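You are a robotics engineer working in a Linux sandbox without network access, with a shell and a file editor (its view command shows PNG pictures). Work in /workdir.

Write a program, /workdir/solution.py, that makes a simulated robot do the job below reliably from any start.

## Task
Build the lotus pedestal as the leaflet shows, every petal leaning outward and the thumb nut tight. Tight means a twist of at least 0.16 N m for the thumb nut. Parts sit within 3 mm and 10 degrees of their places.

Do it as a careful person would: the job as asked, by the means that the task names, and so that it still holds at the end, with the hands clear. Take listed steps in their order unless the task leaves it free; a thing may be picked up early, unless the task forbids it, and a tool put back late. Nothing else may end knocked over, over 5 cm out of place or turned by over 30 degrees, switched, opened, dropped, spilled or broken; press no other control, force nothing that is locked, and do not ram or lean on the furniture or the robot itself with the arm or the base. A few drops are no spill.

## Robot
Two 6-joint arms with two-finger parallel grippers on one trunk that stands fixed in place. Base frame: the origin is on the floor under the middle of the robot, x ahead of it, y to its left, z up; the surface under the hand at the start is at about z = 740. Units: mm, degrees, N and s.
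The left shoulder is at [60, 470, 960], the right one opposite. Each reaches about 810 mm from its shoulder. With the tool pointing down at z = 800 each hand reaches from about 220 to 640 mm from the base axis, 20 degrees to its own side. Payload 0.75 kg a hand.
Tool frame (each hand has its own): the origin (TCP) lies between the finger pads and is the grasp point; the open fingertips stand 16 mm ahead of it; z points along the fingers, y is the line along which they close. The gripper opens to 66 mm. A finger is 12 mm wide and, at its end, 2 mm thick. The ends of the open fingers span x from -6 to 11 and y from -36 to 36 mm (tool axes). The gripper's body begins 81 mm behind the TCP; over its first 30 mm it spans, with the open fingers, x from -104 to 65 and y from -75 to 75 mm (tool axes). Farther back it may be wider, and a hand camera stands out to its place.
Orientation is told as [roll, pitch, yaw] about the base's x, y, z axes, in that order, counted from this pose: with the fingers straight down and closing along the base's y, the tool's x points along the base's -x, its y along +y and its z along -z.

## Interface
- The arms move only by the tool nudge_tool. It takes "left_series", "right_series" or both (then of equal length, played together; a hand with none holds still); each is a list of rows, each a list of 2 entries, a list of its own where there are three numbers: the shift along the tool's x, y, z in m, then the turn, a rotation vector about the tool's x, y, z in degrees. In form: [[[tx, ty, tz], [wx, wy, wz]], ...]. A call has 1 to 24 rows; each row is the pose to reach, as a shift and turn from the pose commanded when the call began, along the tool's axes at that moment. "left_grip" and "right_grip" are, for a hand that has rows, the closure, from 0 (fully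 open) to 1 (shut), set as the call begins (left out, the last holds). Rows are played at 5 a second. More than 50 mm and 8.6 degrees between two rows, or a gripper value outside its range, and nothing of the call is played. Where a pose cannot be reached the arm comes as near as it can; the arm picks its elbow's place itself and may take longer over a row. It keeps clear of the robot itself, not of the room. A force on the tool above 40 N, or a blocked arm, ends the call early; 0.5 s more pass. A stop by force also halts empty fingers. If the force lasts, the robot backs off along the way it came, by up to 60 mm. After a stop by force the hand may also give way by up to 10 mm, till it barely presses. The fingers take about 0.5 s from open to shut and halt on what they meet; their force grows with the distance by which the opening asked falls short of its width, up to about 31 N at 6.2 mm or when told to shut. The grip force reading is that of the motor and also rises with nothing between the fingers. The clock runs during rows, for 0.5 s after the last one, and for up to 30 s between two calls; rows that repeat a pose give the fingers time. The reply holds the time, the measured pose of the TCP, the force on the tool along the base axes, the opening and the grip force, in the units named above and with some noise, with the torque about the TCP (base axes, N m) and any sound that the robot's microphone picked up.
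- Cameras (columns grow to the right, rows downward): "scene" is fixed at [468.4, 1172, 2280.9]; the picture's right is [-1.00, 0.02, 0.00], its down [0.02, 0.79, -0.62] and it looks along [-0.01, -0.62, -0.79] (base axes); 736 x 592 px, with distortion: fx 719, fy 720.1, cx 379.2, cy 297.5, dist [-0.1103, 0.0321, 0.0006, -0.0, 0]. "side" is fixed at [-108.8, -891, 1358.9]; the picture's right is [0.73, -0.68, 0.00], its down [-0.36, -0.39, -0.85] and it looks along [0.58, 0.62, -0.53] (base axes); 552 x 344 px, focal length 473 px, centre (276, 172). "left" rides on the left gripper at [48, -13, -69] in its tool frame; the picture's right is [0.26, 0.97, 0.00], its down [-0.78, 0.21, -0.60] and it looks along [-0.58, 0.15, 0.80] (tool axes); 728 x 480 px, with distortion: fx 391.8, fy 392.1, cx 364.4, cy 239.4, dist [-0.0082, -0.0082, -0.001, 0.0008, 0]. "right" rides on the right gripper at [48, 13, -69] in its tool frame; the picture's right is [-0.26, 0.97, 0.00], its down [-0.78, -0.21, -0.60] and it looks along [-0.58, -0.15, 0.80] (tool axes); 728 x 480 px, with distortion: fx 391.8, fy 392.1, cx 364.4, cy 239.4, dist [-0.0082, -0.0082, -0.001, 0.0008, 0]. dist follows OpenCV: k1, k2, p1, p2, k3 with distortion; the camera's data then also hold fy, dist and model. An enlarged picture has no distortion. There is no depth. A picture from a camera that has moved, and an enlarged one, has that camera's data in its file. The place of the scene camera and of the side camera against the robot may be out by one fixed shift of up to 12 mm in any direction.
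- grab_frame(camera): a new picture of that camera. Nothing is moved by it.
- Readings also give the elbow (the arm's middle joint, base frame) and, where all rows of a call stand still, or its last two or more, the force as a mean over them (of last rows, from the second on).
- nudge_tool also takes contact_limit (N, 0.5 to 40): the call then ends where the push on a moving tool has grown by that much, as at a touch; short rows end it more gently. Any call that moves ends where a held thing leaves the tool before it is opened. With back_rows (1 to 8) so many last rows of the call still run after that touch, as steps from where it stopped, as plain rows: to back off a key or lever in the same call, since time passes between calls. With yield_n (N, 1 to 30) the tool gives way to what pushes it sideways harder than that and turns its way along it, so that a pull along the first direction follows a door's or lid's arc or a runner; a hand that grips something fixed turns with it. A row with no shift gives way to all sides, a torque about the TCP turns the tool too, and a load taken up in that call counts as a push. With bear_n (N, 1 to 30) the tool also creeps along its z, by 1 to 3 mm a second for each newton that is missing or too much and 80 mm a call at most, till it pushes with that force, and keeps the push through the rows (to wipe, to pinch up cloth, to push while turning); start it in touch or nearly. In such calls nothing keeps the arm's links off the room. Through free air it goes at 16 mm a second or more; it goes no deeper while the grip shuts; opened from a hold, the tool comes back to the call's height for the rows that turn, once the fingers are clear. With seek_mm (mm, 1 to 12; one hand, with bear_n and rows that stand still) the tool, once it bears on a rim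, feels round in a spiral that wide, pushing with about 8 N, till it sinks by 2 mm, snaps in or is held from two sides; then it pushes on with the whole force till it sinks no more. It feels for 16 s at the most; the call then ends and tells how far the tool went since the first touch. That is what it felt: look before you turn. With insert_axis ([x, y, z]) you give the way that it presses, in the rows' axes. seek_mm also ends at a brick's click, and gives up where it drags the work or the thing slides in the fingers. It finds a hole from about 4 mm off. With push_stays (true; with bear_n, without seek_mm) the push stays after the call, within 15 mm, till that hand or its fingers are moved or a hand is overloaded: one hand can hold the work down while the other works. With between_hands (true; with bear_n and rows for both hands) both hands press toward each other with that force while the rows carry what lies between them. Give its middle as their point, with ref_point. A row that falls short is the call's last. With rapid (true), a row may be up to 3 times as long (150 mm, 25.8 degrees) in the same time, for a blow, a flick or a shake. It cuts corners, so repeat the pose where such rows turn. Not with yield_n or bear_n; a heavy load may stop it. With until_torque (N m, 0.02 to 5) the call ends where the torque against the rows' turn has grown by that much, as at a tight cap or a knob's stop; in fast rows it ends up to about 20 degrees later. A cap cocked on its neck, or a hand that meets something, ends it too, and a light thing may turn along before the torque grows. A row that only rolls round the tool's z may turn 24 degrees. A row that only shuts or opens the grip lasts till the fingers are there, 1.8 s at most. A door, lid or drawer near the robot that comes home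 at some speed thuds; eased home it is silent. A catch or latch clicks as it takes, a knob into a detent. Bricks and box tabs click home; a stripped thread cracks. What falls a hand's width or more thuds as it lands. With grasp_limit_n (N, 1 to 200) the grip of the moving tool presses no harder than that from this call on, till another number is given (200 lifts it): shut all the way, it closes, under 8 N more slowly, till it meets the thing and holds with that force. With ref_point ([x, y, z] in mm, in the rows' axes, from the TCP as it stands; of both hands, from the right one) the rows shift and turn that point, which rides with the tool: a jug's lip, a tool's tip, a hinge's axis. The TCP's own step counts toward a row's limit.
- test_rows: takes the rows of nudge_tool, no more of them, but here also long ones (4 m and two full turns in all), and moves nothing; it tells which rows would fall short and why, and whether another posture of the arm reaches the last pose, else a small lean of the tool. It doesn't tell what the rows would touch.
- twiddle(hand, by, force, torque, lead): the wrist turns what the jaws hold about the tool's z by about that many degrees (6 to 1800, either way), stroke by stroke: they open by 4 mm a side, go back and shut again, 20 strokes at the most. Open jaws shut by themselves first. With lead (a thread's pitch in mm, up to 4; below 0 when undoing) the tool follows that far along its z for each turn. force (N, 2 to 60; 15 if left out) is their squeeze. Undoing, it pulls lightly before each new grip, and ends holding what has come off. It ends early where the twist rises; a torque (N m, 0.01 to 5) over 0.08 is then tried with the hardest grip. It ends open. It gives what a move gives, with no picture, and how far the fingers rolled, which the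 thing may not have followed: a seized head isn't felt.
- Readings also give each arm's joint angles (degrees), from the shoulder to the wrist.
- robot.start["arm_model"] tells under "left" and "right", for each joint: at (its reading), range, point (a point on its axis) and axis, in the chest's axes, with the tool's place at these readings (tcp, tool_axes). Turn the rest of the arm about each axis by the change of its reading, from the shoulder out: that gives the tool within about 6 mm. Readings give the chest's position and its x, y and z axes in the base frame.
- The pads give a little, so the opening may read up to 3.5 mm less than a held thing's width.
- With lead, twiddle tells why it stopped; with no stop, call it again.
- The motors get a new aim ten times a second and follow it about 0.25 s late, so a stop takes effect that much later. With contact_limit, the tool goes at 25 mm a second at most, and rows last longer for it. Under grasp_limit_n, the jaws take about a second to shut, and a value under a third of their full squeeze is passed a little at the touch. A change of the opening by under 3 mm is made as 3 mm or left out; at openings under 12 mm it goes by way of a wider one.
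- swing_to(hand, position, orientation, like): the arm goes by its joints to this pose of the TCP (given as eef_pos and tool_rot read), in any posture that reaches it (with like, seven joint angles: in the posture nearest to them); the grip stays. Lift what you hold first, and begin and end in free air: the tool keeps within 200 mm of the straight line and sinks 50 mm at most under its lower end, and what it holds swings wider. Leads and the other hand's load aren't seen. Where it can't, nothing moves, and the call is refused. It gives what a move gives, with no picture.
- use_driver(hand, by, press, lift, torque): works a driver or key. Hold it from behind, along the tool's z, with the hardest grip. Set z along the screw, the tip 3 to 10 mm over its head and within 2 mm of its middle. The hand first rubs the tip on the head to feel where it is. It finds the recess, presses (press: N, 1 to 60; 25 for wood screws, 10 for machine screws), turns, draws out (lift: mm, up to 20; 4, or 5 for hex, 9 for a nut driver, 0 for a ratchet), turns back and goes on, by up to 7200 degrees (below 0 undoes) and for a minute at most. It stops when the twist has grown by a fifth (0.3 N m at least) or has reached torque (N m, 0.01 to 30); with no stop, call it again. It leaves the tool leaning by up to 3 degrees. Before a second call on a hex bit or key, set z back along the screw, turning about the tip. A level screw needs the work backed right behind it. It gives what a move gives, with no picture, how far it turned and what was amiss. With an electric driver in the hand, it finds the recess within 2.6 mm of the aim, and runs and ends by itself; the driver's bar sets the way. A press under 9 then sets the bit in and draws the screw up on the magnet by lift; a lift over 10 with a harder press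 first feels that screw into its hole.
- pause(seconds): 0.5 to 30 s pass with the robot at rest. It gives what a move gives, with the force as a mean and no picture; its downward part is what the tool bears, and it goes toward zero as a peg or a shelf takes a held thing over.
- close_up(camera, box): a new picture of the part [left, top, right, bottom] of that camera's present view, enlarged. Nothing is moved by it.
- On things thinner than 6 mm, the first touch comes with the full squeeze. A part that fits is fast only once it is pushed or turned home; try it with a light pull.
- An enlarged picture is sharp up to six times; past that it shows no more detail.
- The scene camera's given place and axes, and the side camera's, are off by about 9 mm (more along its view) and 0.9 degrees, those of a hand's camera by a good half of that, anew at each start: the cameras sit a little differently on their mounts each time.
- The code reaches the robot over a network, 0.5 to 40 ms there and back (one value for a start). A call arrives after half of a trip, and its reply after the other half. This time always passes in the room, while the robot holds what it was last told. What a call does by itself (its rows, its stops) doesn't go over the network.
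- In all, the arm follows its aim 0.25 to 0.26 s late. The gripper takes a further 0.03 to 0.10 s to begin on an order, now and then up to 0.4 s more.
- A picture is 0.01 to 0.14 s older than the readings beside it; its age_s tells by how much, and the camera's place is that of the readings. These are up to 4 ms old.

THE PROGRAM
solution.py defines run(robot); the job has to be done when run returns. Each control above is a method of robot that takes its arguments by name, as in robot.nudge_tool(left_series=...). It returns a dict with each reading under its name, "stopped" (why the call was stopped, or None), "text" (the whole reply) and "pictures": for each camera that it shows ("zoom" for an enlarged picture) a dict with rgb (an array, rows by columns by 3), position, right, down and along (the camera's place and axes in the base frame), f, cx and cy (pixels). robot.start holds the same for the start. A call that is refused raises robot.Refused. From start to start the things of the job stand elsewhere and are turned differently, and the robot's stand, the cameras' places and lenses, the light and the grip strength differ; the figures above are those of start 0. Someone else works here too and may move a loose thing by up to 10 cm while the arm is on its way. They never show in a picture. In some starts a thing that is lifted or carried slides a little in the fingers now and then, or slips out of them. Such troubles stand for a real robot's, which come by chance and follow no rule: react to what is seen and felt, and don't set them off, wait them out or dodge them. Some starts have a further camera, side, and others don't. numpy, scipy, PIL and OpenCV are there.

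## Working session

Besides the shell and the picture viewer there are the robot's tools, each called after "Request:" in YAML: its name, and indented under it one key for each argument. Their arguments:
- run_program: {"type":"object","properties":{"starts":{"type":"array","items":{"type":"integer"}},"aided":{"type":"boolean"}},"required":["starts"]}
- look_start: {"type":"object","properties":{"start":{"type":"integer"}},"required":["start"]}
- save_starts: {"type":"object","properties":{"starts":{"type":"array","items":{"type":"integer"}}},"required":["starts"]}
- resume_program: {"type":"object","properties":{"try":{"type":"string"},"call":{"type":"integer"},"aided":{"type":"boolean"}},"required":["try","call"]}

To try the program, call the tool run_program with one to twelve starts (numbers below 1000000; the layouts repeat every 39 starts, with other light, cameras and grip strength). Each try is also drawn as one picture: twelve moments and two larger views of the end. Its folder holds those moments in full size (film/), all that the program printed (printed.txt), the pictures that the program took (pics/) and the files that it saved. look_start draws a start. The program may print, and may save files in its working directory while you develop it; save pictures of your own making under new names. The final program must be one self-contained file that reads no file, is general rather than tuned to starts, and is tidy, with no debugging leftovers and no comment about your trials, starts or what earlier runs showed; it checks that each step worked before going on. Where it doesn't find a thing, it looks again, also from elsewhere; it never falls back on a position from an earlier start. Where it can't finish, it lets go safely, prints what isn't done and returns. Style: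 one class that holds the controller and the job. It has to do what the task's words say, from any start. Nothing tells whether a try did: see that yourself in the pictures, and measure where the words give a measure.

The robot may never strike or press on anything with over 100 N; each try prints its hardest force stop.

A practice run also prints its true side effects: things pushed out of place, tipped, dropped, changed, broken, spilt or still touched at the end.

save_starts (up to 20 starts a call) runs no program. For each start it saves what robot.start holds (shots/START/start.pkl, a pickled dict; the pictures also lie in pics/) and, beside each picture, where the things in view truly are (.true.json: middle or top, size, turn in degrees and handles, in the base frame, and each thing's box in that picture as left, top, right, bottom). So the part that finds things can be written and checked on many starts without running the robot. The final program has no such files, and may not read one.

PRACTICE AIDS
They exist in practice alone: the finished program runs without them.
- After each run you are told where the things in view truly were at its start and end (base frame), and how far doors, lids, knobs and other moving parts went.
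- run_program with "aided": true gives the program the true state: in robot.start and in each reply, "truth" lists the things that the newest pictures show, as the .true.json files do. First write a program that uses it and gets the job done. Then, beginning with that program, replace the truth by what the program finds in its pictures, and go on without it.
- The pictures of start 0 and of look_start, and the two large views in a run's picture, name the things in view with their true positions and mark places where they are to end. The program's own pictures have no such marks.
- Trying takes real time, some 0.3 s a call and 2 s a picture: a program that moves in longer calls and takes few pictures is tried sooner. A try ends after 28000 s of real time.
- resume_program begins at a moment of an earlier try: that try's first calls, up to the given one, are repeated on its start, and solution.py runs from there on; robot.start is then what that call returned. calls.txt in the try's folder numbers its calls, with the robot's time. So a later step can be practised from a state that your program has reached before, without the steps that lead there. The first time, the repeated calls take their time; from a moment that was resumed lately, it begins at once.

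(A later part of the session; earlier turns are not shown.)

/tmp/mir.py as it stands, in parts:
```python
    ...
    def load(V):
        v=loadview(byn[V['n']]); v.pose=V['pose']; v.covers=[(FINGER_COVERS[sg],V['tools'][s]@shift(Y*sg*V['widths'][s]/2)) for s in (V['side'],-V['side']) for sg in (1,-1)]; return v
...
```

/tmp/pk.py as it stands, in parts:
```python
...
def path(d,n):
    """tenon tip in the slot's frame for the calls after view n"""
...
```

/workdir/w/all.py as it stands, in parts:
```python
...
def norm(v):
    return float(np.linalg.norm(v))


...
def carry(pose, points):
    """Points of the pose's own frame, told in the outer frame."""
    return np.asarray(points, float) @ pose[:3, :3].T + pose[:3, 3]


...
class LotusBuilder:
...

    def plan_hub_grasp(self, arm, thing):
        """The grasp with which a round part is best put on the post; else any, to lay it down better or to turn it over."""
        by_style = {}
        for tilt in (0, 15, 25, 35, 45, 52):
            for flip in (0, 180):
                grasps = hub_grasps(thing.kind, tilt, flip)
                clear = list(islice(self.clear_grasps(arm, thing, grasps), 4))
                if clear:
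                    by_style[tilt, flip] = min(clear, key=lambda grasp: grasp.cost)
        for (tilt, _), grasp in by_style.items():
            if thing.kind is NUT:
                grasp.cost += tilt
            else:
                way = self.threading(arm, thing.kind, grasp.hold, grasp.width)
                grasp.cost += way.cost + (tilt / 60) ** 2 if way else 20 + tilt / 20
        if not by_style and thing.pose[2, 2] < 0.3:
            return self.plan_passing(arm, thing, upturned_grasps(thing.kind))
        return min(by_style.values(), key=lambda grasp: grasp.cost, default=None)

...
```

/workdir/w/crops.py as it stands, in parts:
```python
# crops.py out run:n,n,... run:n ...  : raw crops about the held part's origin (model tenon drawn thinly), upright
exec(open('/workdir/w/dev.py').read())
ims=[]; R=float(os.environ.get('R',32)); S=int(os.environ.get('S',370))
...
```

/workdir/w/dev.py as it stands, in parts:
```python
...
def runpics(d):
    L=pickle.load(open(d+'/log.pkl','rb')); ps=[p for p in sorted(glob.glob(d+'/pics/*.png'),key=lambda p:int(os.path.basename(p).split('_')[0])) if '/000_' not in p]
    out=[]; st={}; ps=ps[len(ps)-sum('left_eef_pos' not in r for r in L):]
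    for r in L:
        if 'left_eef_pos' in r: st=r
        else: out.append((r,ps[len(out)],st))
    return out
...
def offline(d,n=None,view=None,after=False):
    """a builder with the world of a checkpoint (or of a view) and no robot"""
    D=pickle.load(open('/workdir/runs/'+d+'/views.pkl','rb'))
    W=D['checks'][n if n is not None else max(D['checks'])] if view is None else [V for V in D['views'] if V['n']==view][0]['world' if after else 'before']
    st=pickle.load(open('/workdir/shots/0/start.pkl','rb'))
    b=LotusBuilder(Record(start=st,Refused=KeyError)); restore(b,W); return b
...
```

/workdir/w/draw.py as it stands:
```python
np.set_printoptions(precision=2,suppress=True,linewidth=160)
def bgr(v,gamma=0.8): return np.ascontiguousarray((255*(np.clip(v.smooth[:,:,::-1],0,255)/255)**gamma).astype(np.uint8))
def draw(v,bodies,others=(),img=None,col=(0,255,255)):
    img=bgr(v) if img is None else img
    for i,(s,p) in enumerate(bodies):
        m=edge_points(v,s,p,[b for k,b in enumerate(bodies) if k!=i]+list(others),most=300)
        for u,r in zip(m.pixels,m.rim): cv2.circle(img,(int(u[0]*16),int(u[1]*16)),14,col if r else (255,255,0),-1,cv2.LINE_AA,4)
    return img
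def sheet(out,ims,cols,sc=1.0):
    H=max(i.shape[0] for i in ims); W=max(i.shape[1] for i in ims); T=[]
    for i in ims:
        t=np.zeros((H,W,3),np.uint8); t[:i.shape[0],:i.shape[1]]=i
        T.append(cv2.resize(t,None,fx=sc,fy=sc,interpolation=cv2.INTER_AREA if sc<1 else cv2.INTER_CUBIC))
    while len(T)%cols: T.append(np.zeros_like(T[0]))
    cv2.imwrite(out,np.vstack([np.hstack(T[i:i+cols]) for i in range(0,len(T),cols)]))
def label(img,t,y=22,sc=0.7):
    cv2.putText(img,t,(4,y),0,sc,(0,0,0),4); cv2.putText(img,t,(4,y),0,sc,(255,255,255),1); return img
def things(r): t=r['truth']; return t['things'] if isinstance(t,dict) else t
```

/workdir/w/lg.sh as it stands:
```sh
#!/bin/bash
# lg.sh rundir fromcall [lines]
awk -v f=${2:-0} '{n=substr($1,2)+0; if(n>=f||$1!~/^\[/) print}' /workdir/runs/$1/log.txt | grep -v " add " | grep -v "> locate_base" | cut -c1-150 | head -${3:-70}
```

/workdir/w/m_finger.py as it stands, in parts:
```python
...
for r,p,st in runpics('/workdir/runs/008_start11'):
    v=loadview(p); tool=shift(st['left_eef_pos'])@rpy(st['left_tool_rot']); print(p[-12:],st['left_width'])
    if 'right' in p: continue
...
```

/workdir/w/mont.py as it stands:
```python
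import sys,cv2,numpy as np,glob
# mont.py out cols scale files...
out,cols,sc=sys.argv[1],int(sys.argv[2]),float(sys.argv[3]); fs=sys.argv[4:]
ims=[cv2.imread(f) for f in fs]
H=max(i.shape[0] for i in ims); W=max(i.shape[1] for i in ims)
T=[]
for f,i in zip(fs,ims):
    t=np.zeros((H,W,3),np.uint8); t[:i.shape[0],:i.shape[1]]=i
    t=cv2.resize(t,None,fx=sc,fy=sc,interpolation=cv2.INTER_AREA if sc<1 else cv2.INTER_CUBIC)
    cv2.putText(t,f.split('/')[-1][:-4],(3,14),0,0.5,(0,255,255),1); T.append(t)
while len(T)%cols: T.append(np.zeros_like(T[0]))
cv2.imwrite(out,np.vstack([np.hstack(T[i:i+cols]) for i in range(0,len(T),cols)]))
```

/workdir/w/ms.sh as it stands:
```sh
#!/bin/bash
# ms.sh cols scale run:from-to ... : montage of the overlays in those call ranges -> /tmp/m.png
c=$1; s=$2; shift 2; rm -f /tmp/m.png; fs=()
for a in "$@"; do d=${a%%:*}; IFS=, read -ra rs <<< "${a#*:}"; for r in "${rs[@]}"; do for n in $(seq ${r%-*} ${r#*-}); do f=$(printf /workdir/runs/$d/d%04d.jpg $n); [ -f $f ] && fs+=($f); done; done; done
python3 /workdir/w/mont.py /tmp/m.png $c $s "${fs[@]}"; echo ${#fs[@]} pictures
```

View /tmp/m.png

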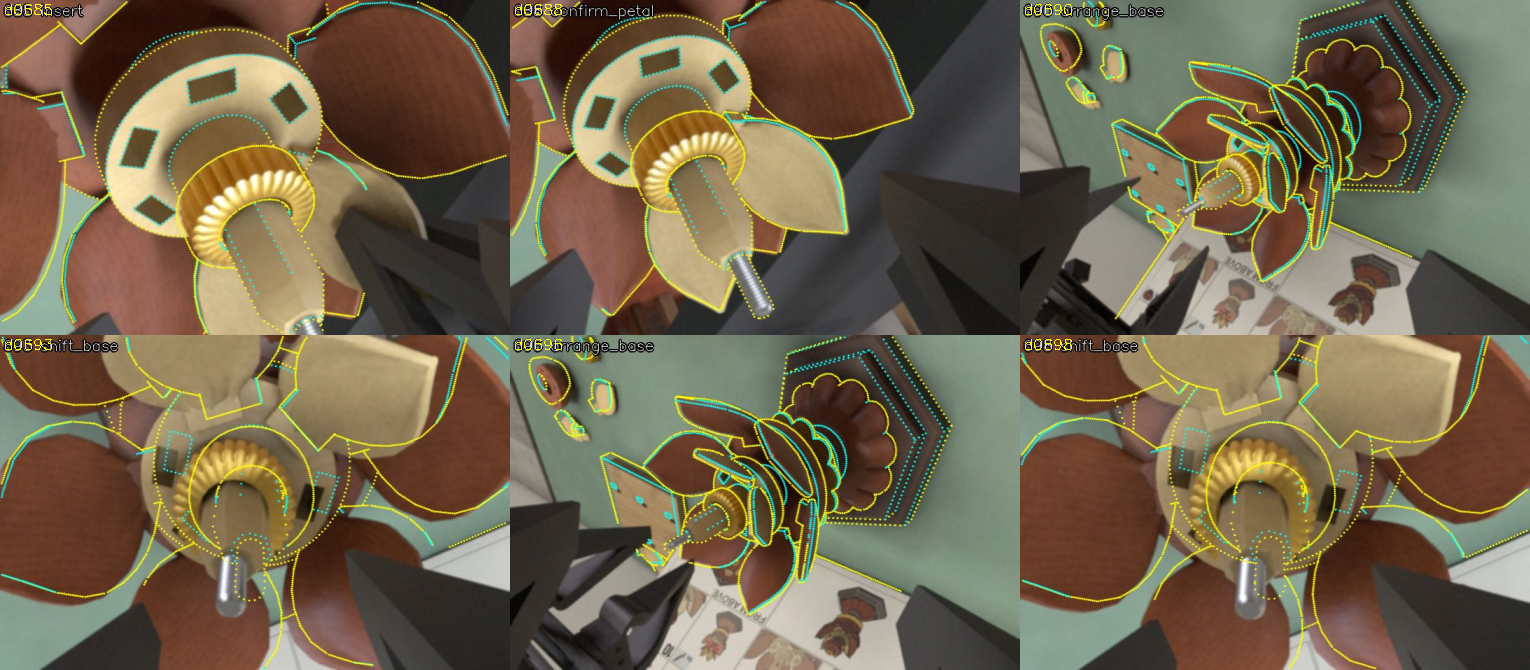

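```bash
cd /workdir && sed -n 57,228p src/d_vision.py; sed -n 268,308p src/d_vision.py
```

```text
def edge_points(view, shape, pose, others=(), most=260):
    """Points on the shape's visible edges, with their pixels and outward normals there."""
    edges, rim = shown_edges(shape, carry(inverse(pose), view.pose[:3, 3]))
    corners = carry(pose, shape.points)
    keep = ((corners - view.pose[:3, 3]) @ view.pose[:3, 2] > 8)[edges].all(1)
    edges, rim = edges[keep], rim[keep]
    flat = project(view, corners)
    run = flat[edges[:, 1]] - flat[edges[:, 0]]
    length = np.maximum(np.linalg.norm(run, axis=1), 1e-6)
    counted = np.minimum(length, view.size[0])
    whole = counted.sum() + 1e-6
    counted *= ((flat[edges].max(1) > 0) & (flat[edges].min(1) < view.size)).all(1)
    total = np.cumsum(counted)
    spacing = max(3.0, counted.sum() / (2 * most))
    marks = np.arange(1.0, counted.sum(), spacing)
    index = np.searchsorted(total, marks)
    part = (1 - (total[index] - marks) / counted[index])[:, None]
    points = corners[edges[index, 0]] * (1 - part) + corners[edges[index, 1]] * part
    pixels = project(view, points)
    keep = inside(view, pixels)
    keep[keep] = ~hidden(view, points[keep], [*view.covers, *others, (shape, pose)])
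    index = index[keep]
    normals = np.c_[-run[index, 1], run[index, 0]] / length[index, None]
    return Record(points=points[keep], pixels=pixels[keep], normals=normals, rim=rim[index],
                  length=len(index) * spacing, share=len(index) * spacing / whole,
                  edges=edges[index], part=part[keep])


def edges_across(view, marks, reach, tint=None):
    """Offsets and weights of the likeliest edges that cross each mark's normal.

    With a tint, a rim counts less where what lies inside it has another colour.
    """
    steps = np.arange(-reach, reach + 1)
    line = marks.pixels[:, None] + marks.normals[:, None] * np.arange(-reach - 4, reach + 5)[None, :, None]
    along = (marks.normals[:, ::-1] * [1, -1])[:, None]
    colours = sum(cv2.remap(view.smooth, (line + along * k).astype(np.float32), None, cv2.INTER_LINEAR,
                            borderMode=cv2.BORDER_REPLICATE) for k in (-2, 0, 2)) / 3
    slope = colours[:, 2:] - colours[:, :-2]
    hue = slope - colours[:, 1:-1] * (slope.sum(2) / (colours[:, 1:-1].sum(2) + 30))[..., None]
    size = np.sqrt((slope ** 2).sum(2) + 4 * (hue ** 2).sum(2))
    left, here, right = size[:, 2:-4], size[:, 3:-3], size[:, 4:-2]
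    contrast = here / (colours[:, 4:-4].mean(2) + 25)
    weight = np.where((here >= left) & (here > right), np.clip((contrast - 0.04) / 0.2, 0, 1), 0)
    weight = weight * np.sqrt(here / (cv2.dilate(here, np.ones((1, 9), np.uint8)) + 1e-6))
    if tint is not None:
        inner, outer = tint(colours[:, 1:-7]), tint(colours[:, 7:-1])
        weight = np.where(marks.rim[:, None], weight * (0.1 + 0.9 * inner) * (1 - 0.3 * outer), weight)
    offset = steps + (right - left) / np.maximum(4 * here - 2 * (left + right), 1e-6)
    best = np.argsort(-weight * np.exp(-(steps / reach) ** 2), axis=1)[:, :4]
    return np.take_along_axis(offset, best, 1), np.take_along_axis(weight, best, 1)


def pixel_rates(view, marks, origin):
    """Pixels along the marks' normals for each mm and degree of a step about origin."""
    local = carry(inverse(view.pose), marks.points)
    pull = np.c_[marks.normals, -(marks.normals * local[:, :2]).sum(1) / local[:, 2]] * view.f / local[:, 2:]
    pull = pull @ view.pose[:3, :3].T
    return np.c_[pull, np.radians(cross((marks.points - origin).T, pull.T).T)]


def oriented_edges(view):
    """For eight directions: how near each place is to an edge that faces that way (half size)."""
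    logs = np.log(cv2.resize(view.smooth, None, fx=0.5, fy=0.5, interpolation=cv2.INTER_AREA) + 25)
    layers = np.dstack([logs.mean(2), 2 * (logs[..., 0] - logs[..., 1]), logs[..., 1] - logs[..., 2]])
    dx, dy = (cv2.Sobel(layers, cv2.CV_32F, *order, scale=0.25) for order in ((1, 0), (0, 1)))
    sizes = [np.sqrt(((dx * np.float32(np.cos(a)) + dy * np.float32(np.sin(a))) ** 2).sum(2))
             for a in np.arange(8) * np.pi / 8]
    maps = []
    for k in range(8):
        clear = np.clip((sizes[k] - 1.5 * sizes[(k + 4) % 8] - 0.03) / 0.2, 0, 1)
        wide = cv2.GaussianBlur(cv2.dilate(clear, np.ones((3, 3), np.uint8)), (0, 0), 1.2)
        maps.append(np.pad(wide - cv2.blur(wide, (21, 21)) / 2, 81))
    return maps


def slide(view, shape, pose, reach, others=(), level=False):
    """The pose, moved by up to reach mm to where its edges match best, and that match.

    It moves across the line of sight or, with level, at its own height.
    """
    marks = edge_points(view, shape, pose, others, most=110)
    if len(marks.points) < 12:
        return pose, 0.0
    if view.slopes is None:
        view.slopes = oriented_edges(view)
    middle = marks.points.mean(0)
    scale = view.f / carry(inverse(view.pose), middle)[2]
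    r = int(np.clip(reach * scale / 2, 2, 80))
    kinds = np.round(np.arctan2(marks.normals[:, 1], marks.normals[:, 0]) * 8 / np.pi).astype(int) % 8
    score = np.zeros((2 * r + 1, 2 * r + 1), np.float32)
    for (column, row), k in zip(((marks.pixels + 0.5) / 2).astype(int) + 81, kinds):
        score += view.slopes[k][row - r:row + r + 1, column - r:column + r + 1]
    row, column = np.unravel_index(score.argmax(), score.shape)
    pixels = np.array([column - r, row - r]) * 2
    way = view.pose[:3, :2] @ (pixels / scale)
    if level:
        way = on_level(view, project(view, middle) + pixels, middle[2]) - middle
    return shift(way) @ pose, float(score.max() / len(kinds))


def fit(view, shape, pose, slack, others=(), tint=None, reaches=(16, 8, 4), expected=None):
    """Draws the shape's edges onto the picture's: the pose, and the share of edges that bear it out.

    slack is how far the pose may be from the expected one: six standard deviations (mm and
    degrees along the base axes), or their covariance.
    """
    expected = pose if expected is None else expected
    slack = np.asarray(slack, float)
    prior = np.linalg.inv(np.diag(slack ** 2) if slack.ndim == 1 else slack)
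    for reach in reaches:
        marks = edge_points(view, shape, pose, others, most=260 if reach < 6 else 150)
        count = len(marks.points)
        if count < 12:
            return Record(pose=pose, support=0.0, count=count, length=0.0, share=0.0, spread=np.linalg.inv(prior))
        offsets, weights = edges_across(view, marks, reach, tint)
        rates = pixel_rates(view, marks, pose[:3, 3])
        drift, step = step_between(expected, pose), np.zeros(6)
        for sigma in np.geomspace(reach / 2, max(reach / 7, 0.7), 7):
            miss = offsets - (rates @ step)[:, None]
            belief = weights * np.exp(-0.5 * (miss / sigma) ** 2)
            belief /= belief.sum(1, keepdims=True) + 0.15
            trust = min(1.0, 100 / count) / max(sigma, 1.0) ** 2
            stiffness = trust * (rates.T * belief.sum(1)) @ rates + prior
            step += np.linalg.solve(stiffness, trust * rates.T @ (belief * miss).sum(1) - prior @ (drift + step))
        pose = moved(pose, step)
    miss = offsets - (rates @ step)[:, None]
    allowed = max(1.2, 0.3 * view.f / norm(marks.points.mean(0) - view.pose[:3, 3]))
    hits = (np.minimum(2 * weights, 1) * np.exp(-0.5 * (miss / allowed) ** 2)).max(1)
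    return Record(pose=pose, support=float(hits.mean()), count=count, length=marks.length, share=marks.share,
                  spread=np.linalg.inv(stiffness))


# ---------------------------------------------------------------- telling things apart

ON_A_LEVEL = [8, 8, 1.2, 0.6, 0.6, 12]
ANYHOW = [8, 8, 8, 14, 14, 14]
CELL = 4.0


def is_one_of(thing, things):
    return any(thing is other for other in things)


def middle_of(thing):
    return carry(thing.pose, thing.kind.solid.middle)


def corners_of(kind, pose):
    return carry(pose, kind.shape.points)


def rested(kind, pose, level):
    """The pose, lowered or raised until the part rests on that level."""
    return shift(Z * (level - corners_of(kind, pose)[:, 2].min())) @ pose


def lies_level(thing):
    """Whether a thing lies as on a bare top: a petal on its back, any other part upright."""
    axis = -(thing.pose @ thing.kind.blade)[:3, 0] if is_one_of(thing.kind, PETALS) else thing.pose[:3, 2]
    return angle_between(axis, Z) < 3.5


def stands(thing):
    """Whether a thing is a petal that stands in a rack."""
    return is_one_of(thing.kind, PETALS) and angle_between(thing.pose[:3, 2], Z) < 15 and thing.pose[2, 3] > TABLE + 12


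def slack_of(thing):
    return [3, 3, 1.2, 0.5, 0.5, 4] if lies_level(thing) else [3, 3, 3, 5, 5, 5]


            pull = pull + weight @ step_between(pose, check.pose)
    pose = moved(pose, np.linalg.solve(stiffness, pull))
    sight, sunk = pose[:3, 3] - views[0].pose[:3, 3], TABLE - 2.5 - corners_of(kind, pose)[:, 2].min()
    shares = np.array([check.share for check in checks]) + 1e-6
    return Record(kind=kind, pose=shift(sight * max(sunk, 0) / min(sight[2], -30)) @ pose, length=checks[0].length,
                  share=shares.max(), support=float(shares ** 2 @ [check.support for check in checks] / (shares ** 2).sum()))


def best_match(views, guesses, reach, others, possible=bool, tried=5):
    """The (kind, pose, slack) guess that explains most of the edges about it, fitted."""
    slid = [(*slide(views[0], kind.shape, pose, reach or kind.solid.radius * 0.7 + 6, others, level=True), kind, slack)
            for kind, pose, slack in guesses]
    slid.sort(key=lambda entry: -entry[1])
    chosen = [entry for index, entry in enumerate(slid)
              if sum(earlier[2] is entry[2] for earlier in slid[:index]) < tried and entry[1] > 0.45 * slid[0][1]]
    fits = [fit_across(views, kind, pose, slack, others) for pose, _, kind, slack in chosen]
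    return next(filter(possible, sorted(fits, key=merit, reverse=True)), None)


def merit(found):
    return (found.support - 0.5) * np.sqrt(found.length) if found else -np.inf


def identify(views, pixel, kinds, others, possible, level=TABLE, reach=None):
    """What shows at a pixel of the first view, or None."""
    def guesses(attitudes, slack, lift):
        for kind in kinds:
            for attitude in attitudes(kind):
                pose = rested(kind, attitude, level + lift)
                middle = carry(pose, kind.solid.middle)
                yield kind, shift(on_level(views[0], pixel, middle[2]) - middle) @ pose, slack

    found = best_match(views, guesses(usual_attitudes, ON_A_LEVEL, 0), reach, others, possible)
    if found and found.support > 0.5 and is_one_of(found.kind, PETALS):
        freed = fit_across(views, found.kind, found.pose, ANYHOW, others)
        found = freed if freed.support > found.support + 0.04 and possible(freed) else found
    if reach is None and not (found and found.support > 0.8):
        odd = best_match(views, guesses(odd_attitudes, ANYHOW, 2), reach, others, possible, tried=12)
        found = odd if odd and merit(odd) > merit(found) * 1.2 else found
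    return found if found and found.support > 0.6 and found.share > 0.25 else None
```

```bash
cd /workdir && bash w/lg.sh 029_start23 770 90 | grep -v "track_racks\|settle"; ls runs/029_start23/d0[789]*.jpg | tail -42 | tr '\n' ' ' | sed 's/runs.029_start23.d0//g; s/.jpg//g'
```

```text
[770 1203s]  grip left -> 21.10
[771 1204s]  > confirm_petal right small petal [20.1 -11.1 137.0 0.0 0.0 -28.8]
[772 1204s]   true_view view772 -> 0.73
[772 1204s]   petal_in -> sup=0.68 share=0.54 rise=-0.8
[772 1204s] > fetch right small petal@[677.8 -292.6 746.9]
[772 1204s]  > inspect right small petal@[677.8 -292.6 746.9]
[777 1220s]   identify_afresh small petal@[677.3 -292.9 746.7] -> small petal@[677.3 -292.9 746.7]
[777 1220s]  plan_petal_grasp right -> None
[777 1220s]  plan_push right -> None
[777 1220s]  !! fetch RuntimeError('the small petal can be neither gripped nor pushed free')
[778 1225s] > fetch right small petal@[677.3 -292.9 746.7]
[778 1225s]  > inspect right small petal@[677.3 -292.9 746.7]
[782 1233s]   identify_afresh small petal@[677.8 -292.6 746.6] -> small petal@[677.8 -292.6 746.6]
[782 1233s]  plan_petal_grasp right -> None
[782 1233s]  plan_push right -> None
[782 1233s]  !! fetch RuntimeError('the small petal can be neither gripped nor pushed free')
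[783 1237s] > fetch right small petal@[677.8 -292.6 746.6]
[783 1237s]  > inspect right small petal@[677.8 -292.6 746.6]
[787 1245s]   identify_afresh small petal@[677.7 -293.0 746.5] -> small petal@[677.7 -293.0 746.5]
[787 1245s]  plan_petal_grasp right -> None
[787 1245s]  plan_push right -> None
[787 1245s]  !! fetch RuntimeError('the small petal can be neither gripped nor pushed free')
[788 1250s] > fetch right small petal@[677.7 -293.0 746.5]
[788 1250s]  > inspect right small petal@[677.7 -293.0 746.5]
[792 1258s]   identify_afresh small petal@[677.6 -292.6 746.7] -> small petal@[677.6 -292.6 746.7]
[792 1258s]  plan_petal_grasp right -> None
[792 1258s]  plan_push right -> {worth=-1.63 change=[-1.4 8.4 0.0 0.0 0.0 37.1]}
[792 1258s]  > push right small petal@[677.6 -292.6 746.7] {worth=-1.63 change=[-1.4 8.4 0.0 0.0 0.0 37.1]}
[796 1270s]   touch_down right -> 0.00
[798 1274s] > fetch right small petal@[670.3 -270.7 746.7]
[798 1274s]  > inspect right small petal@[670.3 -270.7 746.7]
[803 1285s]   identify_afresh small petal@[670.3 -270.7 746.7] -> small petal@[674.2 -278.2 746.8] cpu 3
[803 1285s]  plan_petal_grasp right -> None
[803 1285s]  plan_push right -> None
[803 1285s]  !! fetch RuntimeError('the small petal can be neither gripped nor pushed free')
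[804 1292s] > fetch right small petal@[674.2 -278.2 746.8]
[804 1292s]  > look_over
[804 1292s]   > survey left 30.40
[821 1324s]   > survey right 30.40
[838 1351s]  > inspect right small petal@[674.2 -279.3 747.1]
[843 1363s]   identify_afresh small petal@[674.2 -278.5 746.8] -> small petal@[674.2 -278.5 746.8] cpu 3
[843 1363s]  plan_petal_grasp right -> None
[843 1363s]  plan_push right -> {worth=-3.58 change=[-0.2 4.3 0.0 0.0 0.0 22.2]}
[843 1363s]  > push right small petal@[674.2 -278.5 746.8] {worth=-3.58 change=[-0.2 4.3 0.0 0.0 0.0 22.2]}
[847 1378s]   touch_down right -> 0.00
[849 1381s] > fetch right small petal@[671.6 -265.5 746.8]
[849 1381s]  > inspect right small petal@[671.6 -265.5 746.8]
[854 1392s]   identify_afresh small petal@[669.7 -278.9 749.0] -> small petal@[669.7 -278.9 749.0] cpu 3
[854 1392s]  plan_petal_grasp right -> None
[854 1392s]  plan_push right -> {worth=-2.68 change=[12.3 5.0 0.0 0.0 0.0 18.3]}
[854 1392s]  > push right small petal@[669.7 -278.9 749.0] {worth=-2.68 change=[12.3 5.0 0.0 0.0 0.0 18.3]}
[857 1403s]   touch_down right -> 0.00
[859 1406s] > fetch right small petal@[681.7 -266.4 749.0]
[859 1406s]  > inspect right small petal@[681.7 -266.4 749.0]
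[863 1413s]   identify_afresh small petal@[681.0 -289.2 747.0] -> small petal@[681.0 -289.2 747.0] cpu 3
[863 1413s]  plan_petal_grasp right -> None
[863 1413s]  plan_push right -> {worth=-3.70 change=[-0.7 5.3 0.0 0.0 0.0 28.7]}
[863 1413s]  > push right small petal@[681.0 -289.2 747.0] {worth=-3.70 change=[-0.7 5.3 0.0 0.0 0.0 28.7]}
[868 1430s]   touch_down right -> 0.00
[870 1433s] > fetch right small petal@[681.5 -272.4 747.0]
[870 1433s]  > inspect right small petal@[681.5 -272.4 747.0]
[874 1443s]   identify_afresh small petal@[681.5 -272.4 747.0] -> small petal@[677.9 -275.5 747.0] cpu 3
[874 1443s]  plan_petal_grasp right -> None
[874 1443s]  plan_push right -> {worth=2.97 change=[6.1 -2.9 0.0 0.0 0.0 26.1]}
[874 1443s]  > push right small petal@[677.9 -275.5 747.0] {worth=2.97 change=[6.1 -2.9 0.0 0.0 0.0 26.1]}
[875 1448s]   !! push RuntimeError('no way to the small petal')
[876 1449s] > fetch right small petal@[677.9 -275.5 747.0]
[876 1449s]  > inspect right small petal@[677.9 -275.5 747.0]
[880 1456s]   identify_afresh small petal@[678.0 -275.8 748.0] -> small petal@[678.0 -275.8 748.0]
[880 1456s]  plan_petal_grasp right -> None
[880 1456s]  plan_push right -> {worth=2.42 change=[5.8 -2.1 0.0 0.0 0.0 23.3]}
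[880 1456s]  > push right small petal@[678.0 -275.8 748.0] {worth=2.42 change=[5.8 -2.1 0.0 0.0 0.0 23.3]}
[885 1465s]   touch_down right -> 0.00
[887 1468s] > fetch right small petal@[679.2 -269.9 748.0]
838 841 843 852 854 861 863 872 874 878 880 889 891 898 900 910 912 915 917 919 921 923 927 929 932 934 936 938 940 942 944 951 953 960 962 969 971 979 981 988 990 998 
```

```bash
cd /workdir && rm -f /tmp/m.png; bash w/ms.sh 3 0.7 029_start23:698-702,775-777,801,852,861,872,998
```

```text
9 pictures
```

View /tmp/m.png

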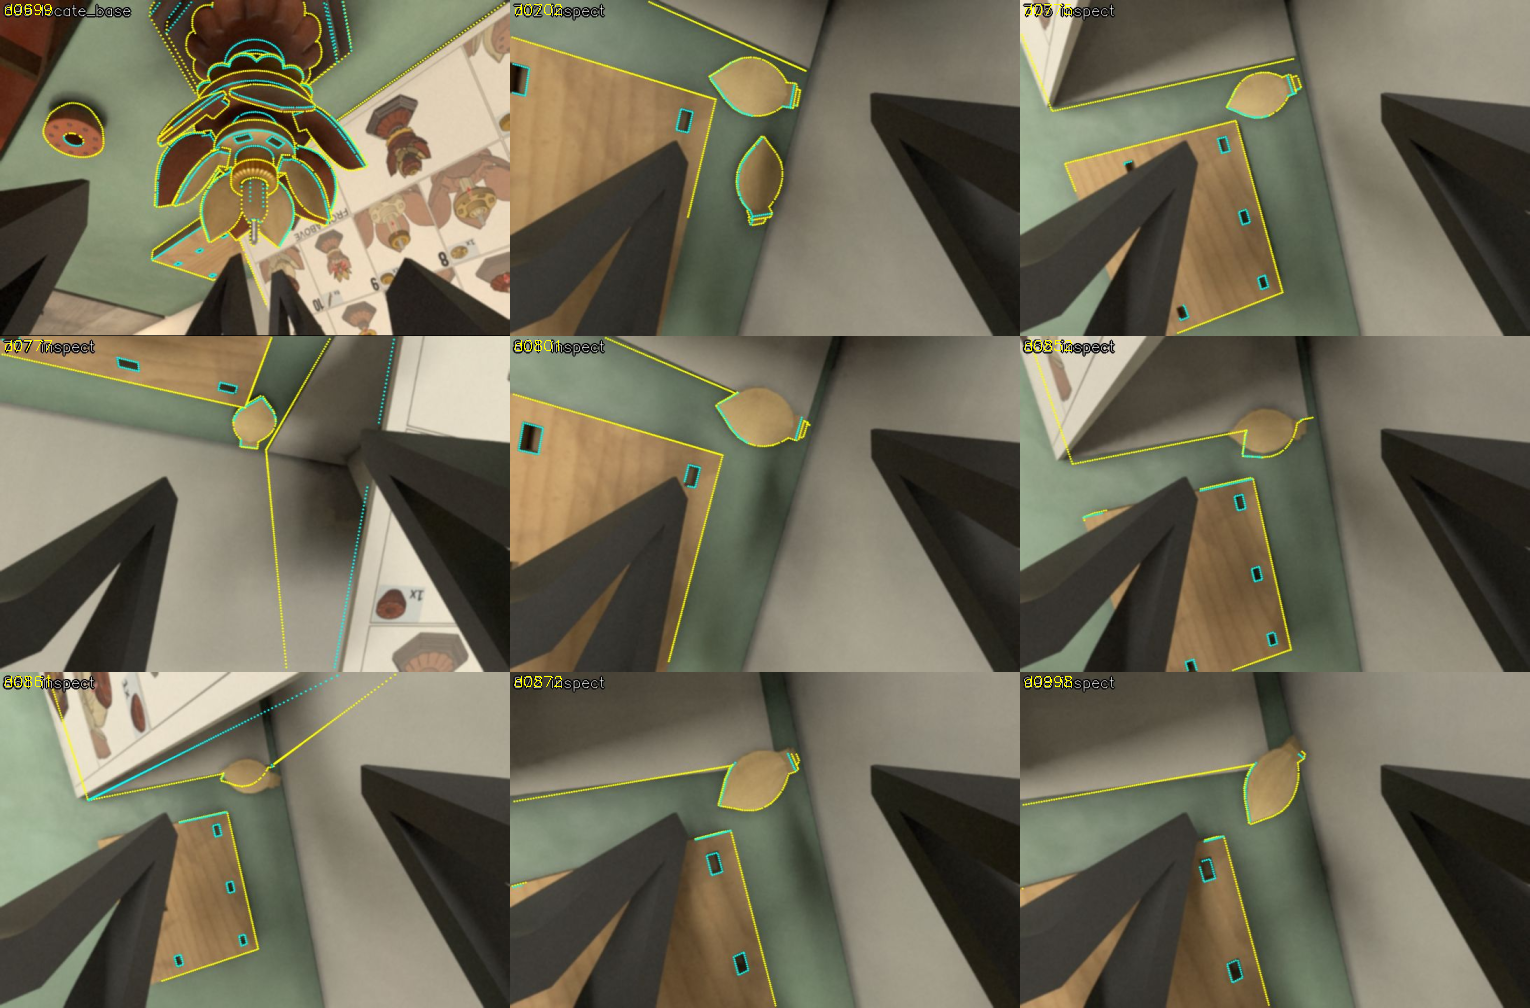

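```bash
cd /workdir && cat src/d_zpush.py
```

```text
# ---------------------------------------------------------------- pushing things about
# Places in the plane are complex numbers here, and angles are in radians.

PUSHER = 6.0


def flat(points):
    return np.asarray(points) @ [1, 1j, 0]


def room_map(obstacles, origin, heights=(0,)):
    """A function that tells the least gap to the obstacles, at these heights over the origin, for tables of places."""
    ticks = np.arange(-110, 111) * 3.0
    cells = origin + np.stack(np.meshgrid(ticks, ticks, heights), -1).reshape(-1, 3)
    gaps = np.min([distances(*body, cells) for body in obstacles], axis=0).reshape(221, 221, -1).min(2).astype(np.float32)

    def room(places):
        index = np.ascontiguousarray((places - flat(origin)) / 3 + 110 + 110j, np.complex64)
        return cv2.remap(gaps, index[..., None].view(np.float32), None, cv2.INTER_LINEAR, None, cv2.BORDER_REPLICATE)
    return room


def give_way(middle, spin, point, normal, force, depth):
    """Where flat things end up when a force drives a point of theirs that deep along the normal."""
    lever = point - middle
    twist = (lever.conj() * force).imag / 16 ** 2
    amount = np.maximum(depth, 0) / np.maximum(((force + 1j * lever * twist) * normal.conj()).real, 0.5)
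    return middle + amount * force, spin + amount * twist


def sweeps(corners, yaw):
    """Rows of places along straight lines that run into these corners from all sides."""
    ways = np.exp(1j * np.radians(np.arange(0, 360, 15) + yaw))[:, None]
    local = (corners - corners.mean()) / ways
    asides = np.linspace(local.imag.min(1), local.imag.max(1), 13).T[..., None]
    beside = np.abs(local.imag[:, None] - asides) < PUSHER + 5
    starts = np.where(beside, local.real[:, None], 0).min(2, keepdims=True) - PUSHER - 7 + 1j * asides
    return (corners.mean() + (starts + np.arange(0, 184, 4)) * ways[..., None]).reshape(24 * 13, -1)


def pushed(thing, touched, room, tips, friction):
    """How a thing slides and turns before fingertips that pass through each row of places, and how hard it jams."""
    start, inward = flat(middle_of(thing)), np.exp(2j * np.pi * np.arange(36) / 36)[None]
    outline, bumper = (corners[(corners[:, None] * inward.conj()).real.argmin(0)][None] - start
                       for corners in (flat(corners_of(thing.kind, thing.pose)), touched))
    middle, spin = np.full((len(tips), 1), start), np.zeros((len(tips), 1))
    ways, stages = tips[:, 1:2] - tips[:, :1], []
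    slack = min(room(start + outline).min(), 0)
    for tip in tips.T[:, :, None]:
        for _ in range(3):
            turning = np.exp(1j * spin)
            depths = PUSHER + ((tip - middle - bumper * turning) * (inward * turning).conj()).real
            normal = inward[0, depths.argmin(1)][:, None] * turning
            force = normal * np.exp(1j * np.clip(np.angle(ways / normal), -friction, friction))
            middle, spin = give_way(middle, spin, tip + PUSHER * normal, normal, force, depths.min(1, keepdims=True))
            rim = middle + outline * np.exp(1j * spin)
            point = np.take_along_axis(rim, room(rim).argmin(1)[:, None], 1)
            normal = np.exp(1j * np.angle(sum(room(point + way) * way for way in (1, -1, 1j, -1j))))
            jam = slack - room(point)
            middle, spin = give_way(middle, spin, point, normal, normal, jam)
        stages.append((middle[:, 0], spin[:, 0], jam[:, 0]))
    middles, spins, jams = np.array(stages).transpose(1, 2, 0)
    return middles, spins.real, np.maximum.accumulate(jams.real, axis=1)


def ease_of_grip(thing, middles, spins, low, high, shoulder):
    """Roughly the gap that a hand has to grip a thing so moved, from maps of room for fingertips and palm."""
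    petal = is_one_of(thing.kind, PETALS)
    half = (max(thing.kind.outline[1]) if petal else thing.kind.grip[0] / 2) + 4
    ease = -np.inf
    for skew in (0, 0.5, -0.5) if petal else np.arange(6) * np.pi / 6:
        across = np.exp(1j * (np.angle(flat(thing.pose[:3, 1])) + spins + skew))
        for lean in across * np.array([0.6j, -0.6j, 0])[:, None, None]:
            gaps = [low(middles + lean * 15 + across * half * sign) for sign in (1, -1)]
            gaps += [(high(middles + lean * 85 + across * 75 * sign) - 22) / 2 for sign in (1, -1)]
            gaps += [(high(middles + lean * 200) - 45) / 3, (585 - abs(middles + lean * 200 - flat(shoulder))) / 3]
            ease = np.maximum(ease, np.minimum(np.min(gaps, axis=0), 20) - 3 * (petal and skew != 0))
    return ease
```

```bash
cd /workdir && bash w/lg.sh 029_start17 218 60 | grep -v "track_racks"; cat > /tmp/sl.py <<'E'
exec(open('/workdir/w/dev.py').read())
import re
for d in sorted(glob.glob('/workdir/runs/'+sys.argv[1]+'*')):
    L=pickle.load(open(d+'/log.pkl','rb')); txt=open(d+'/log.txt').read().split('\n')
    for i,e in enumerate(L):
        if e.get('stopped') and 'left tool' in e['stopped'].replace('left the tool','left tool'):
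            s='left' if 'left hand' in e['stopped'] else 'right'
            prev=[x for x in L[:i] if 'left_width' in x]
            g=[l for l in txt if 'plan_petal_grasp' in l or 'plan_hub' in l or 'meeting' in l]; g=[l for l in g if int(l[1:].split()[0])<=e['n']]
            print(d[-10:],e['n'],e.get('tag'),s,'from',np.round(prev[-1][s+'_eef_pos']),'at',np.round(e[s+'_eef_pos']),'w',[x[s+'_width'] for x in prev[-4:]],e[s+'_width'],re.sub(r'.*in row (\d+).*',r'\1',e['stopped']),'/',e['kw'].get(s+'_series'),[x for x in g if 'plan' in x][-1].split('->')[1][:34])
E
python3 /tmp/sl.py 029; python3 /tmp/sl.py 028
```

```text
[218 367s]  true_view view218 -> 0.75
[218 367s]  petal_in -> sup=0.72 share=0.41 rise=-0.5
[218 367s]  stands_on_ring left -> False
[219 369s]  grip right -> 21.60
[220 370s]  > confirm_petal left large petal [-18.0 -31.2 109.0 0.0 0.0 -120.0]
[221 370s]   true_view view221 -> 0.79
[221 370s]   petal_in -> sup=0.68 share=0.73 rise=0.0
[221 370s] > fetch left large petal@[624.8 590.7 747.5]
[221 370s]  > inspect left large petal@[624.8 590.7 747.5]
[223 375s]  plan_petal_grasp left -> {width=54.51 style=(0,0,180) cost=0.12 opening=66 room=10.00}
[223 375s]  > take left large petal@[625.4 590.8 747.1] {width=54.51 style=(0,0,180) cost=0.12 opening=66 room=10.00}
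[226 379s]   settle left -> 1.19
[227 381s]   touch_down left -> 0.00
[227 381s]   settle left -> 1.05
[228 382s]   grip left -> 53.30
[229 383s]   grip left -> 53.00
[231 385s]   measure_load left -> 0.81 [-0.4 -0.7 2.5 0.2 -0.0 -0.2]
[231 385s] > hand_over left
[231 385s]  meeting left -> ([440.9 169.1 998.0 46.7 -148.6 10.2],{width=6.43 style=(0,0) cost=0.00 opening=24.43})
[232 390s]  STOPPED nudge_tool stopped in row 16 (left hand): the held thing left the tool; the commanded pose is now the measured one
[232 390s]  SOUND heard: thud, thud, thud
[233 391s]  anchor right -> None
[235 396s]  anchor left -> None
[236 397s]  !! hand_over RuntimeError('the large petal slipped')
[237 398s] > fetch left large petal@[634.6 331.6 756.9]
[237 398s]  > inspect left large petal@[634.6 331.6 756.9]
[241 404s]   identify_afresh large petal@[635.7 330.6 755.7] -> large petal@[635.7 330.6 755.7] cpu 4
[241 404s]  plan_petal_grasp left -> {width=6.43 style=(-12,180) cost=0.85 opening=24.43 room=4.68}
[241 404s]  > take left large petal@[635.7 330.6 755.7] {width=6.43 style=(-12,180) cost=0.85 opening=24.43 room=4.68}
[243 411s]   !! take RuntimeError("the large petal isn't where it was")
[244 412s] > fetch left large petal@[553.4 436.5 747.3]
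[244 412s]  > inspect left large petal@[553.4 436.5 747.3]
[246 414s]  plan_petal_grasp left -> {width=55.17 style=(-30,-15,0) cost=1.70 opening=66 room=2.65}
[246 414s]  > take left large petal@[550.9 436.6 747.0] {width=55.17 style=(-30,-15,0) cost=1.70 opening=66 room=2.65}
[249 419s]   settle left -> 1.09
[250 420s]   touch_down left -> 0.00
[250 420s]   settle left -> 0.97
[251 422s]   grip left -> 53.80
[253 423s]   measure_load left -> 0.70 [1.8 -0.5 1.4 1.6 0.7 0.4]
[253 423s] > hand_over left
[253 423s]  meeting left -> ([436.6 163.6 1002.4 141.0 73.7 -55.1],{width=6.43 style=(-12,0) cost=0.43 opening=24.43})
[254 426s]  STOPPED nudge_tool stopped in row 6 (left hand): the held thing left the tool; the commanded pose is now the measured one
[255 427s]  anchor right -> None
[257 429s]  anchor left -> None
[258 432s]  !! hand_over RuntimeError('the large petal slipped')
[259 433s] > fetch left large petal@[632.2 330.5 757.6]
[259 433s]  > inspect left large petal@[632.2 330.5 757.6]
[263 439s]   identify_afresh large petal@[635.9 330.6 755.8] -> large petal@[635.9 330.6 755.8] cpu 3
[263 439s]  plan_petal_grasp left -> {width=6.43 style=(-12,180) cost=0.79 opening=24.43 room=5.04}
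[263 439s]  > take left large petal@[635.9 330.6 755.8] {width=6.43 style=(-12,180) cost=0.79 opening=24.43 room=5.04}
[268 447s]   settle left -> 1.95
[269 448s]   touch_down left -> 0.00
[269 448s]   settle left -> 0.81
[270 449s]   grip left -> 5.70
[270 449s]   > unplug left large petal@[635.9 330.6 755.8] {width=6.43 style=(-12,180) cost=0.79 opening=24.43 room=5.04}
[273 452s] > insert left
29_start10 378 hand_over left from [ 371.   10. 1058.] at [ 367.    7. 1060.] w [52.3, 52.3, 52.3, 52.3] 37.4 1 / None  {width=54.79 style=(-15,-36,0) co
29_start10 479 hand_over right from [ 467. -256.  807.] at [ 464. -247.  828.] w [65.9, 53.4, 53.0, 53.0] 10.5 5 / 22  {width=54.51 style=(0,0,180) cost
29_start10 894 hand_over right from [ 712. -300.  809.] at [ 375. -178. 1227.] w [47.6, 34.7, 34.3, 34.3] 0.0 22 / 22  {width=35.72 style=(0,-43,0) cost
29_start10 895 None right from [ 375. -178. 1227.] at [ 375. -178. 1227.] w [34.7, 34.3, 34.3, 0.0] 0.0 stopped (right hand): the held thing left the tool; the commanded pose is now the measured one / None  {width=35.72 style=(0,-43,0) cost
29_start10 1112 turn_nut right from [394. -69. 951.] at [394. -67. 951.] w [55.8, 55.8, 55.8, 26.5] 0.0 13 / 22  {width=28 style=(0,180) cost=0.32
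29_start17 232 hand_over left from [616. 575. 807.] at [ 450.  152. 1008.] w [65.0, 53.3, 53.0, 53.0] 18.5 16 / 16  {width=54.51 style=(0,0,180) cost
29_start17 254 hand_over left from [584. 400. 815.] at [585. 447. 896.] w [65.8, 65.8, 53.8, 53.8] 26.5 6 / 20  {width=55.17 style=(-30,-15,0) co
29_start19 194 hand_over left from [399. 580. 806.] at [461. 131. 980.] w [63.8, 53.5, 53.1, 53.1] 12.6 18 / 20  {width=54.51 style=(0,0,0) cost=0
29_start19 699 hand_over right from [ 436. -128. 1038.] at [ 436. -128. 1039.] w [36.8, 36.8, 36.8, 36.8] 25.0 1 / None  {width=38.47 style=(-30,-48,0) co
29_start19 1060 turn_nut right from [397. -66. 958.] at [394. -64. 956.] w [41.8, 41.6, 41.6, 26.5] 0.0 21 / 22  {width=28 style=(0,180) cost=0.01
29_start25 349 hand_over left from [ 382.  103. 1009.] at [ 379.  100. 1010.] w [53.1, 53.1, 53.1, 53.1] 40.3 1 / None  {width=54.51 style=(0,0,0) cost=0
29_start25 698 take right from [ 632. -478.  759.] at [ 632. -478.  759.] w [66.1, 48.1, 48.1, 34.2] 0.0 1 / 1  {width=35.72 style=(0,15,0) cost=
29_start25 713 take right from [ 639. -499.  759.] at [ 640. -499.  780.] w [48.1, 48.1, 34.5, 33.6] 0.0 3 / 5  {width=35.72 style=(0,15,0) cost=
29_start25 736 hand_over right from [ 644. -501.  807.] at [ 484. -268.  935.] w [48.1, 35.1, 34.5, 34.5] 0.0 22 / 22  {width=35.72 style=(0,15,0) cost=
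29_start25 1281 turn_nut right from [360. -56. 957.] at [364. -59. 956.] w [41.8, 41.8, 41.8, 26.4] 0.0 11 / 22  {width=28 style=(0,0) cost=0.00 o
29_start27 490 hand_over right from [ 350. -151.  928.] at [ 351. -152.  928.] w [52.7, 52.7, 52.7, 52.7] 33.8 1 / None  {width=54.51 style=(0,0,180) cost
29_start27 1199 turn_nut right from [336. -23. 955.] at [334. -21. 954.] w [41.5, 41.5, 26.4, 26.7] 0.0 4 / 4  {width=28 style=(0,0) cost=0.00 o
29_start29 761 hand_over right from [ 564. -479.  808.] at [ 443. -224.  971.] w [50.9, 37.8, 37.4, 37.4] 14.7 14 / 16  {width=38.47 style=(-30,0,180) co
29_start30 382 take left from [661. 432. 754.] at [661. 431. 784.] w [65.8, 65.7, 53.0, 52.3] 12.8 3 / 5  {width=54.51 style=(0,-36,180) co
029_start7 421 hand_over left from [350. 165. 902.] at [350. 165. 902.] w [52.8, 52.8, 52.8, 52.8] 48.6 1 / None  {width=55.98 style=(45,-43,0) cos
028_start1 1079 turn_nut right from [386. -66. 959.] at [380. -60. 959.] w [42.1, 41.9, 41.9, 27.1] 0.0 22 / 22  {width=28 style=(0,180) cost=0.00
28_start10 317 hand_over left from [365. 129. 926.] at [364. 130. 927.] w [53.0, 53.0, 53.0, 53.0] 15.2 1 / None  {width=54.51 style=(0,15,0) cost=
28_start10 622 hand_over right from [ 459. -193.  996.] at [ 440. -173. 1008.] w [34.7, 34.3, 34.3, 33.1] 0.0 2 / 7  {width=35.72 style=(0,0,0) cost=0
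28_start20 396 take left from [659. 360. 755.] at [663. 365. 760.] w [65.5, 65.5, 65.5, 52.6] 28.6 1 / 1  {width=54.79 style=(-15,-27,180) 
28_start20 421 hand_over left from [354.  92. 940.] at [354.  92. 940.] w [53.5, 53.5, 53.5, 53.5] 45.4 1 / None  {width=55.17 style=(-30,-27,180) 
28_start20 693 take right from [ 666. -533.  762.] at [ 667. -535.  802.] w [43.7, 43.7, 43.7, 35.3] 0.0 4 / 5  {width=36.34 style=(-15,27,0) cos
28_start20 784 take right from [ 641. -352.  757.] at [ 640. -351.  802.] w [44.8, 44.5, 37.2, 37.0] 10.4 5 / 5  {width=38.47 style=(30,-48,0) cos
28_start22 1022 turn_nut right from [375. -59. 957.] at [370. -54. 956.] w [41.4, 41.4, 41.4, 27.0] 0.0 22 / 22  {width=28 style=(0,180) cost=0.00
28_start24 409 take left from [665. 305. 751.] at [664. 305. 800.] w [66.1, 66.1, 66.1, 54.9] 26.2 5 / 5  {width=55.98 style=(-45,-36,180) 
28_start24 862 take right from [ 297. -333.  761.] at [ 298. -332.  810.] w [65.8, 42.0, 42.0, 26.2] 0.0 5 / 5  {width=28 style=(0,180) cost=0.32
28_start25 286 hand_over left from [ 317.   20. 1050.] at [ 315.   20. 1050.] w [51.3, 51.3, 51.3, 51.3] 44.4 1 / None  {width=54.51 style=(0,0,0) cost=0
28_start25 695 hand_over right from [ 324. -203.  985.] at [ 324. -204.  986.] w [34.2, 34.2, 34.2, 34.2] 17.1 1 / None  {width=35.72 style=(0,15,0) cost=
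28_start25 1040 lay_down right from [ 662. -374.  802.] at [ 417. -350. 1103.] w [50.8, 37.7, 37.4, 37.4] 0.0 18 / 22  {width=38.47 style=(30,27,0) cost
28_start25 1093 hand_over right from [ 374. -191. 1058.] at [ 373. -190. 1058.] w [34.2, 34.2, 34.2, 34.2] 29.9 1 / None  {width=35.72 style=(0,0,0) cost=0
028_start7 155 put_on_post right from [ 424. -325.  822.] at [ 428. -274.  934.] w [48.0, 32.6, 32.6, 32.6] 0.0 5 / 21  {width=34 style=(25,0) cost=0.47 
028_start7 930 take right from [ 659. -436.  754.] at [ 657. -436.  781.] w [48.0, 48.0, 34.5, 33.9] 0.9 3 / 5  {width=35.72 style=(0,27,0) cost=
028_start7 1254 turn_nut right from [346.   3. 959.] at [348.   2. 962.] w [55.9, 55.9, 26.4, 25.7] 0.0 4 / 4  {width=28 style=(0,180) cost=0.04
```

```bash
cd /workdir && cat > /tmp/sl2.py <<'E'
import re,glob,sys,numpy as np,pickle
for d in sorted(glob.glob('/workdir/runs/02[789]*')):
    T=open(d+'/log.txt').read().split('\n'); out=[]; n=0; sl=0
    for i,l in enumerate(T):
        if '> hand_over' in l:
            for m in T[i+1:i+12]:
                if '!!' in m:
                    if 'slipped' in m: sl+=1; n+=1
                    break
                if 'measure_load' in m:
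                    v=np.array(re.search(r'\[([-\d. ]+)\]\s*(cpu.*)?$',m).group(1).split(),float) if m.count('[')>1 else None
                    if v is not None:
                        n+=1
                        if np.linalg.norm(v[:3])>2.0 or np.linalg.norm(v[3:])>4: out.append((int(m[1:].split()[0]),round(np.linalg.norm(v[:3]),1),round(np.linalg.norm(v[3:]))))
                    break
    print(d[-10:],n,'slips',sl,[(a,float(b),c) for a,b,c in out])
E
python3 /tmp/sl2.py
```

```text
027_start0 11 slips 0 []
27_start12 9 slips 1 []
27_start14 10 slips 0 []
27_start15 12 slips 0 []
27_start16 10 slips 2 []
027_start2 12 slips 0 [(631, 3.0, 5), (717, 0.7, 7), (868, 0.7, 7)]
27_start21 12 slips 0 [(587, 2.9, 8)]
27_start26 11 slips 0 []
027_start3 7 slips 0 []
27_start33 11 slips 0 []
027_start7 13 slips 4 []
027_start9 9 slips 1 []
028_start1 11 slips 0 []
28_start10 13 slips 1 []
28_start13 13 slips 0 []
28_start18 10 slips 0 []
28_start19 4 slips 0 [(247, 4.3, 8)]
28_start20 11 slips 0 []
28_start22 12 slips 0 []
28_start23 3 slips 0 []
28_start24 12 slips 1 []
28_start25 13 slips 1 [(283, 3.5, 11), (577, 2.2, 8), (1089, 1.5, 5)]
028_start7 11 slips 0 []
028_start8 15 slips 0 []
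29_start10 16 slips 2 [(535, 3.5, 6)]
29_start17 5 slips 2 []
29_start19 12 slips 1 []
29_start20 1 slips 0 []
29_start23 8 slips 0 []
29_start25 14 slips 1 [(197, 1.6, 9), (460, 2.0, 4)]
29_start27 14 slips 0 []
29_start28 11 slips 0 []
29_start29 13 slips 1 []
29_start30 11 slips 0 [(469, 3.7, 5)]
029_start7 7 slips 0 []
029_start8 13 slips 0 []
```

```bash
cd /workdir && cat > /tmp/sl3.py <<'E'
exec(open('/workdir/w/dev.py').read())
import re
for d in sorted(glob.glob('/workdir/runs/02[6789]*')):
    if not os.path.exists(d+'/log.pkl'): continue
    L=pickle.load(open(d+'/log.pkl','rb')); txt=open(d+'/log.txt').read().split('\n'); D=None
    for i,e in enumerate(L):
        if e.get('stopped') and 'left the tool' in e['stopped'] and e.get('tag') not in('turn_nut','take',None,'tighten') and ' row 1 ' not in e['stopped']:
            s='left' if 'left hand' in e['stopped'] else 'right'
            D=D or pickle.load(open(d+'/views.pkl','rb')); W=D['checks'][max(k for k in D['checks'] if k<=e['n'])]
            ld=list(W['loads'].values()); kind=ld[0][0] if ld else '?'
            later=[l for l in txt if l.startswith('[') and int(l[1:].split()[0])>e['n'] and ' add ' in l and kind+'@' in l.split('->')[-1] and re.search(r' 7[4-6]\d\.\d\]',l.split('->')[-1])]
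            print(d[-10:],e['n'],e.get('tag'),kind,'at',np.round(e[s+'_eef_pos']),'front',round(carry(W['table'],[-W['table_size'][0],0,0])[0]),'base',[p[:2,3].round() for n,p,_ in W['things'] if n=='base'][0],'found',[l.split('@')[-1] for l in later[:2]])
E
python3 /tmp/sl3.py
```

```text
Traceback (most recent call last):
  File "/tmp/sl3.py", line 9, in <module>
    D=D or pickle.load(open(d+'/views.pkl','rb')); W=D['checks'][max(k for k in D['checks'] if k<=e['n'])]
                                                                 ~~~^^^^^^^^^^^^^^^^^^^^^^^^^^^^^^^^^^^^^
ValueError: max() iterable argument is empty
```

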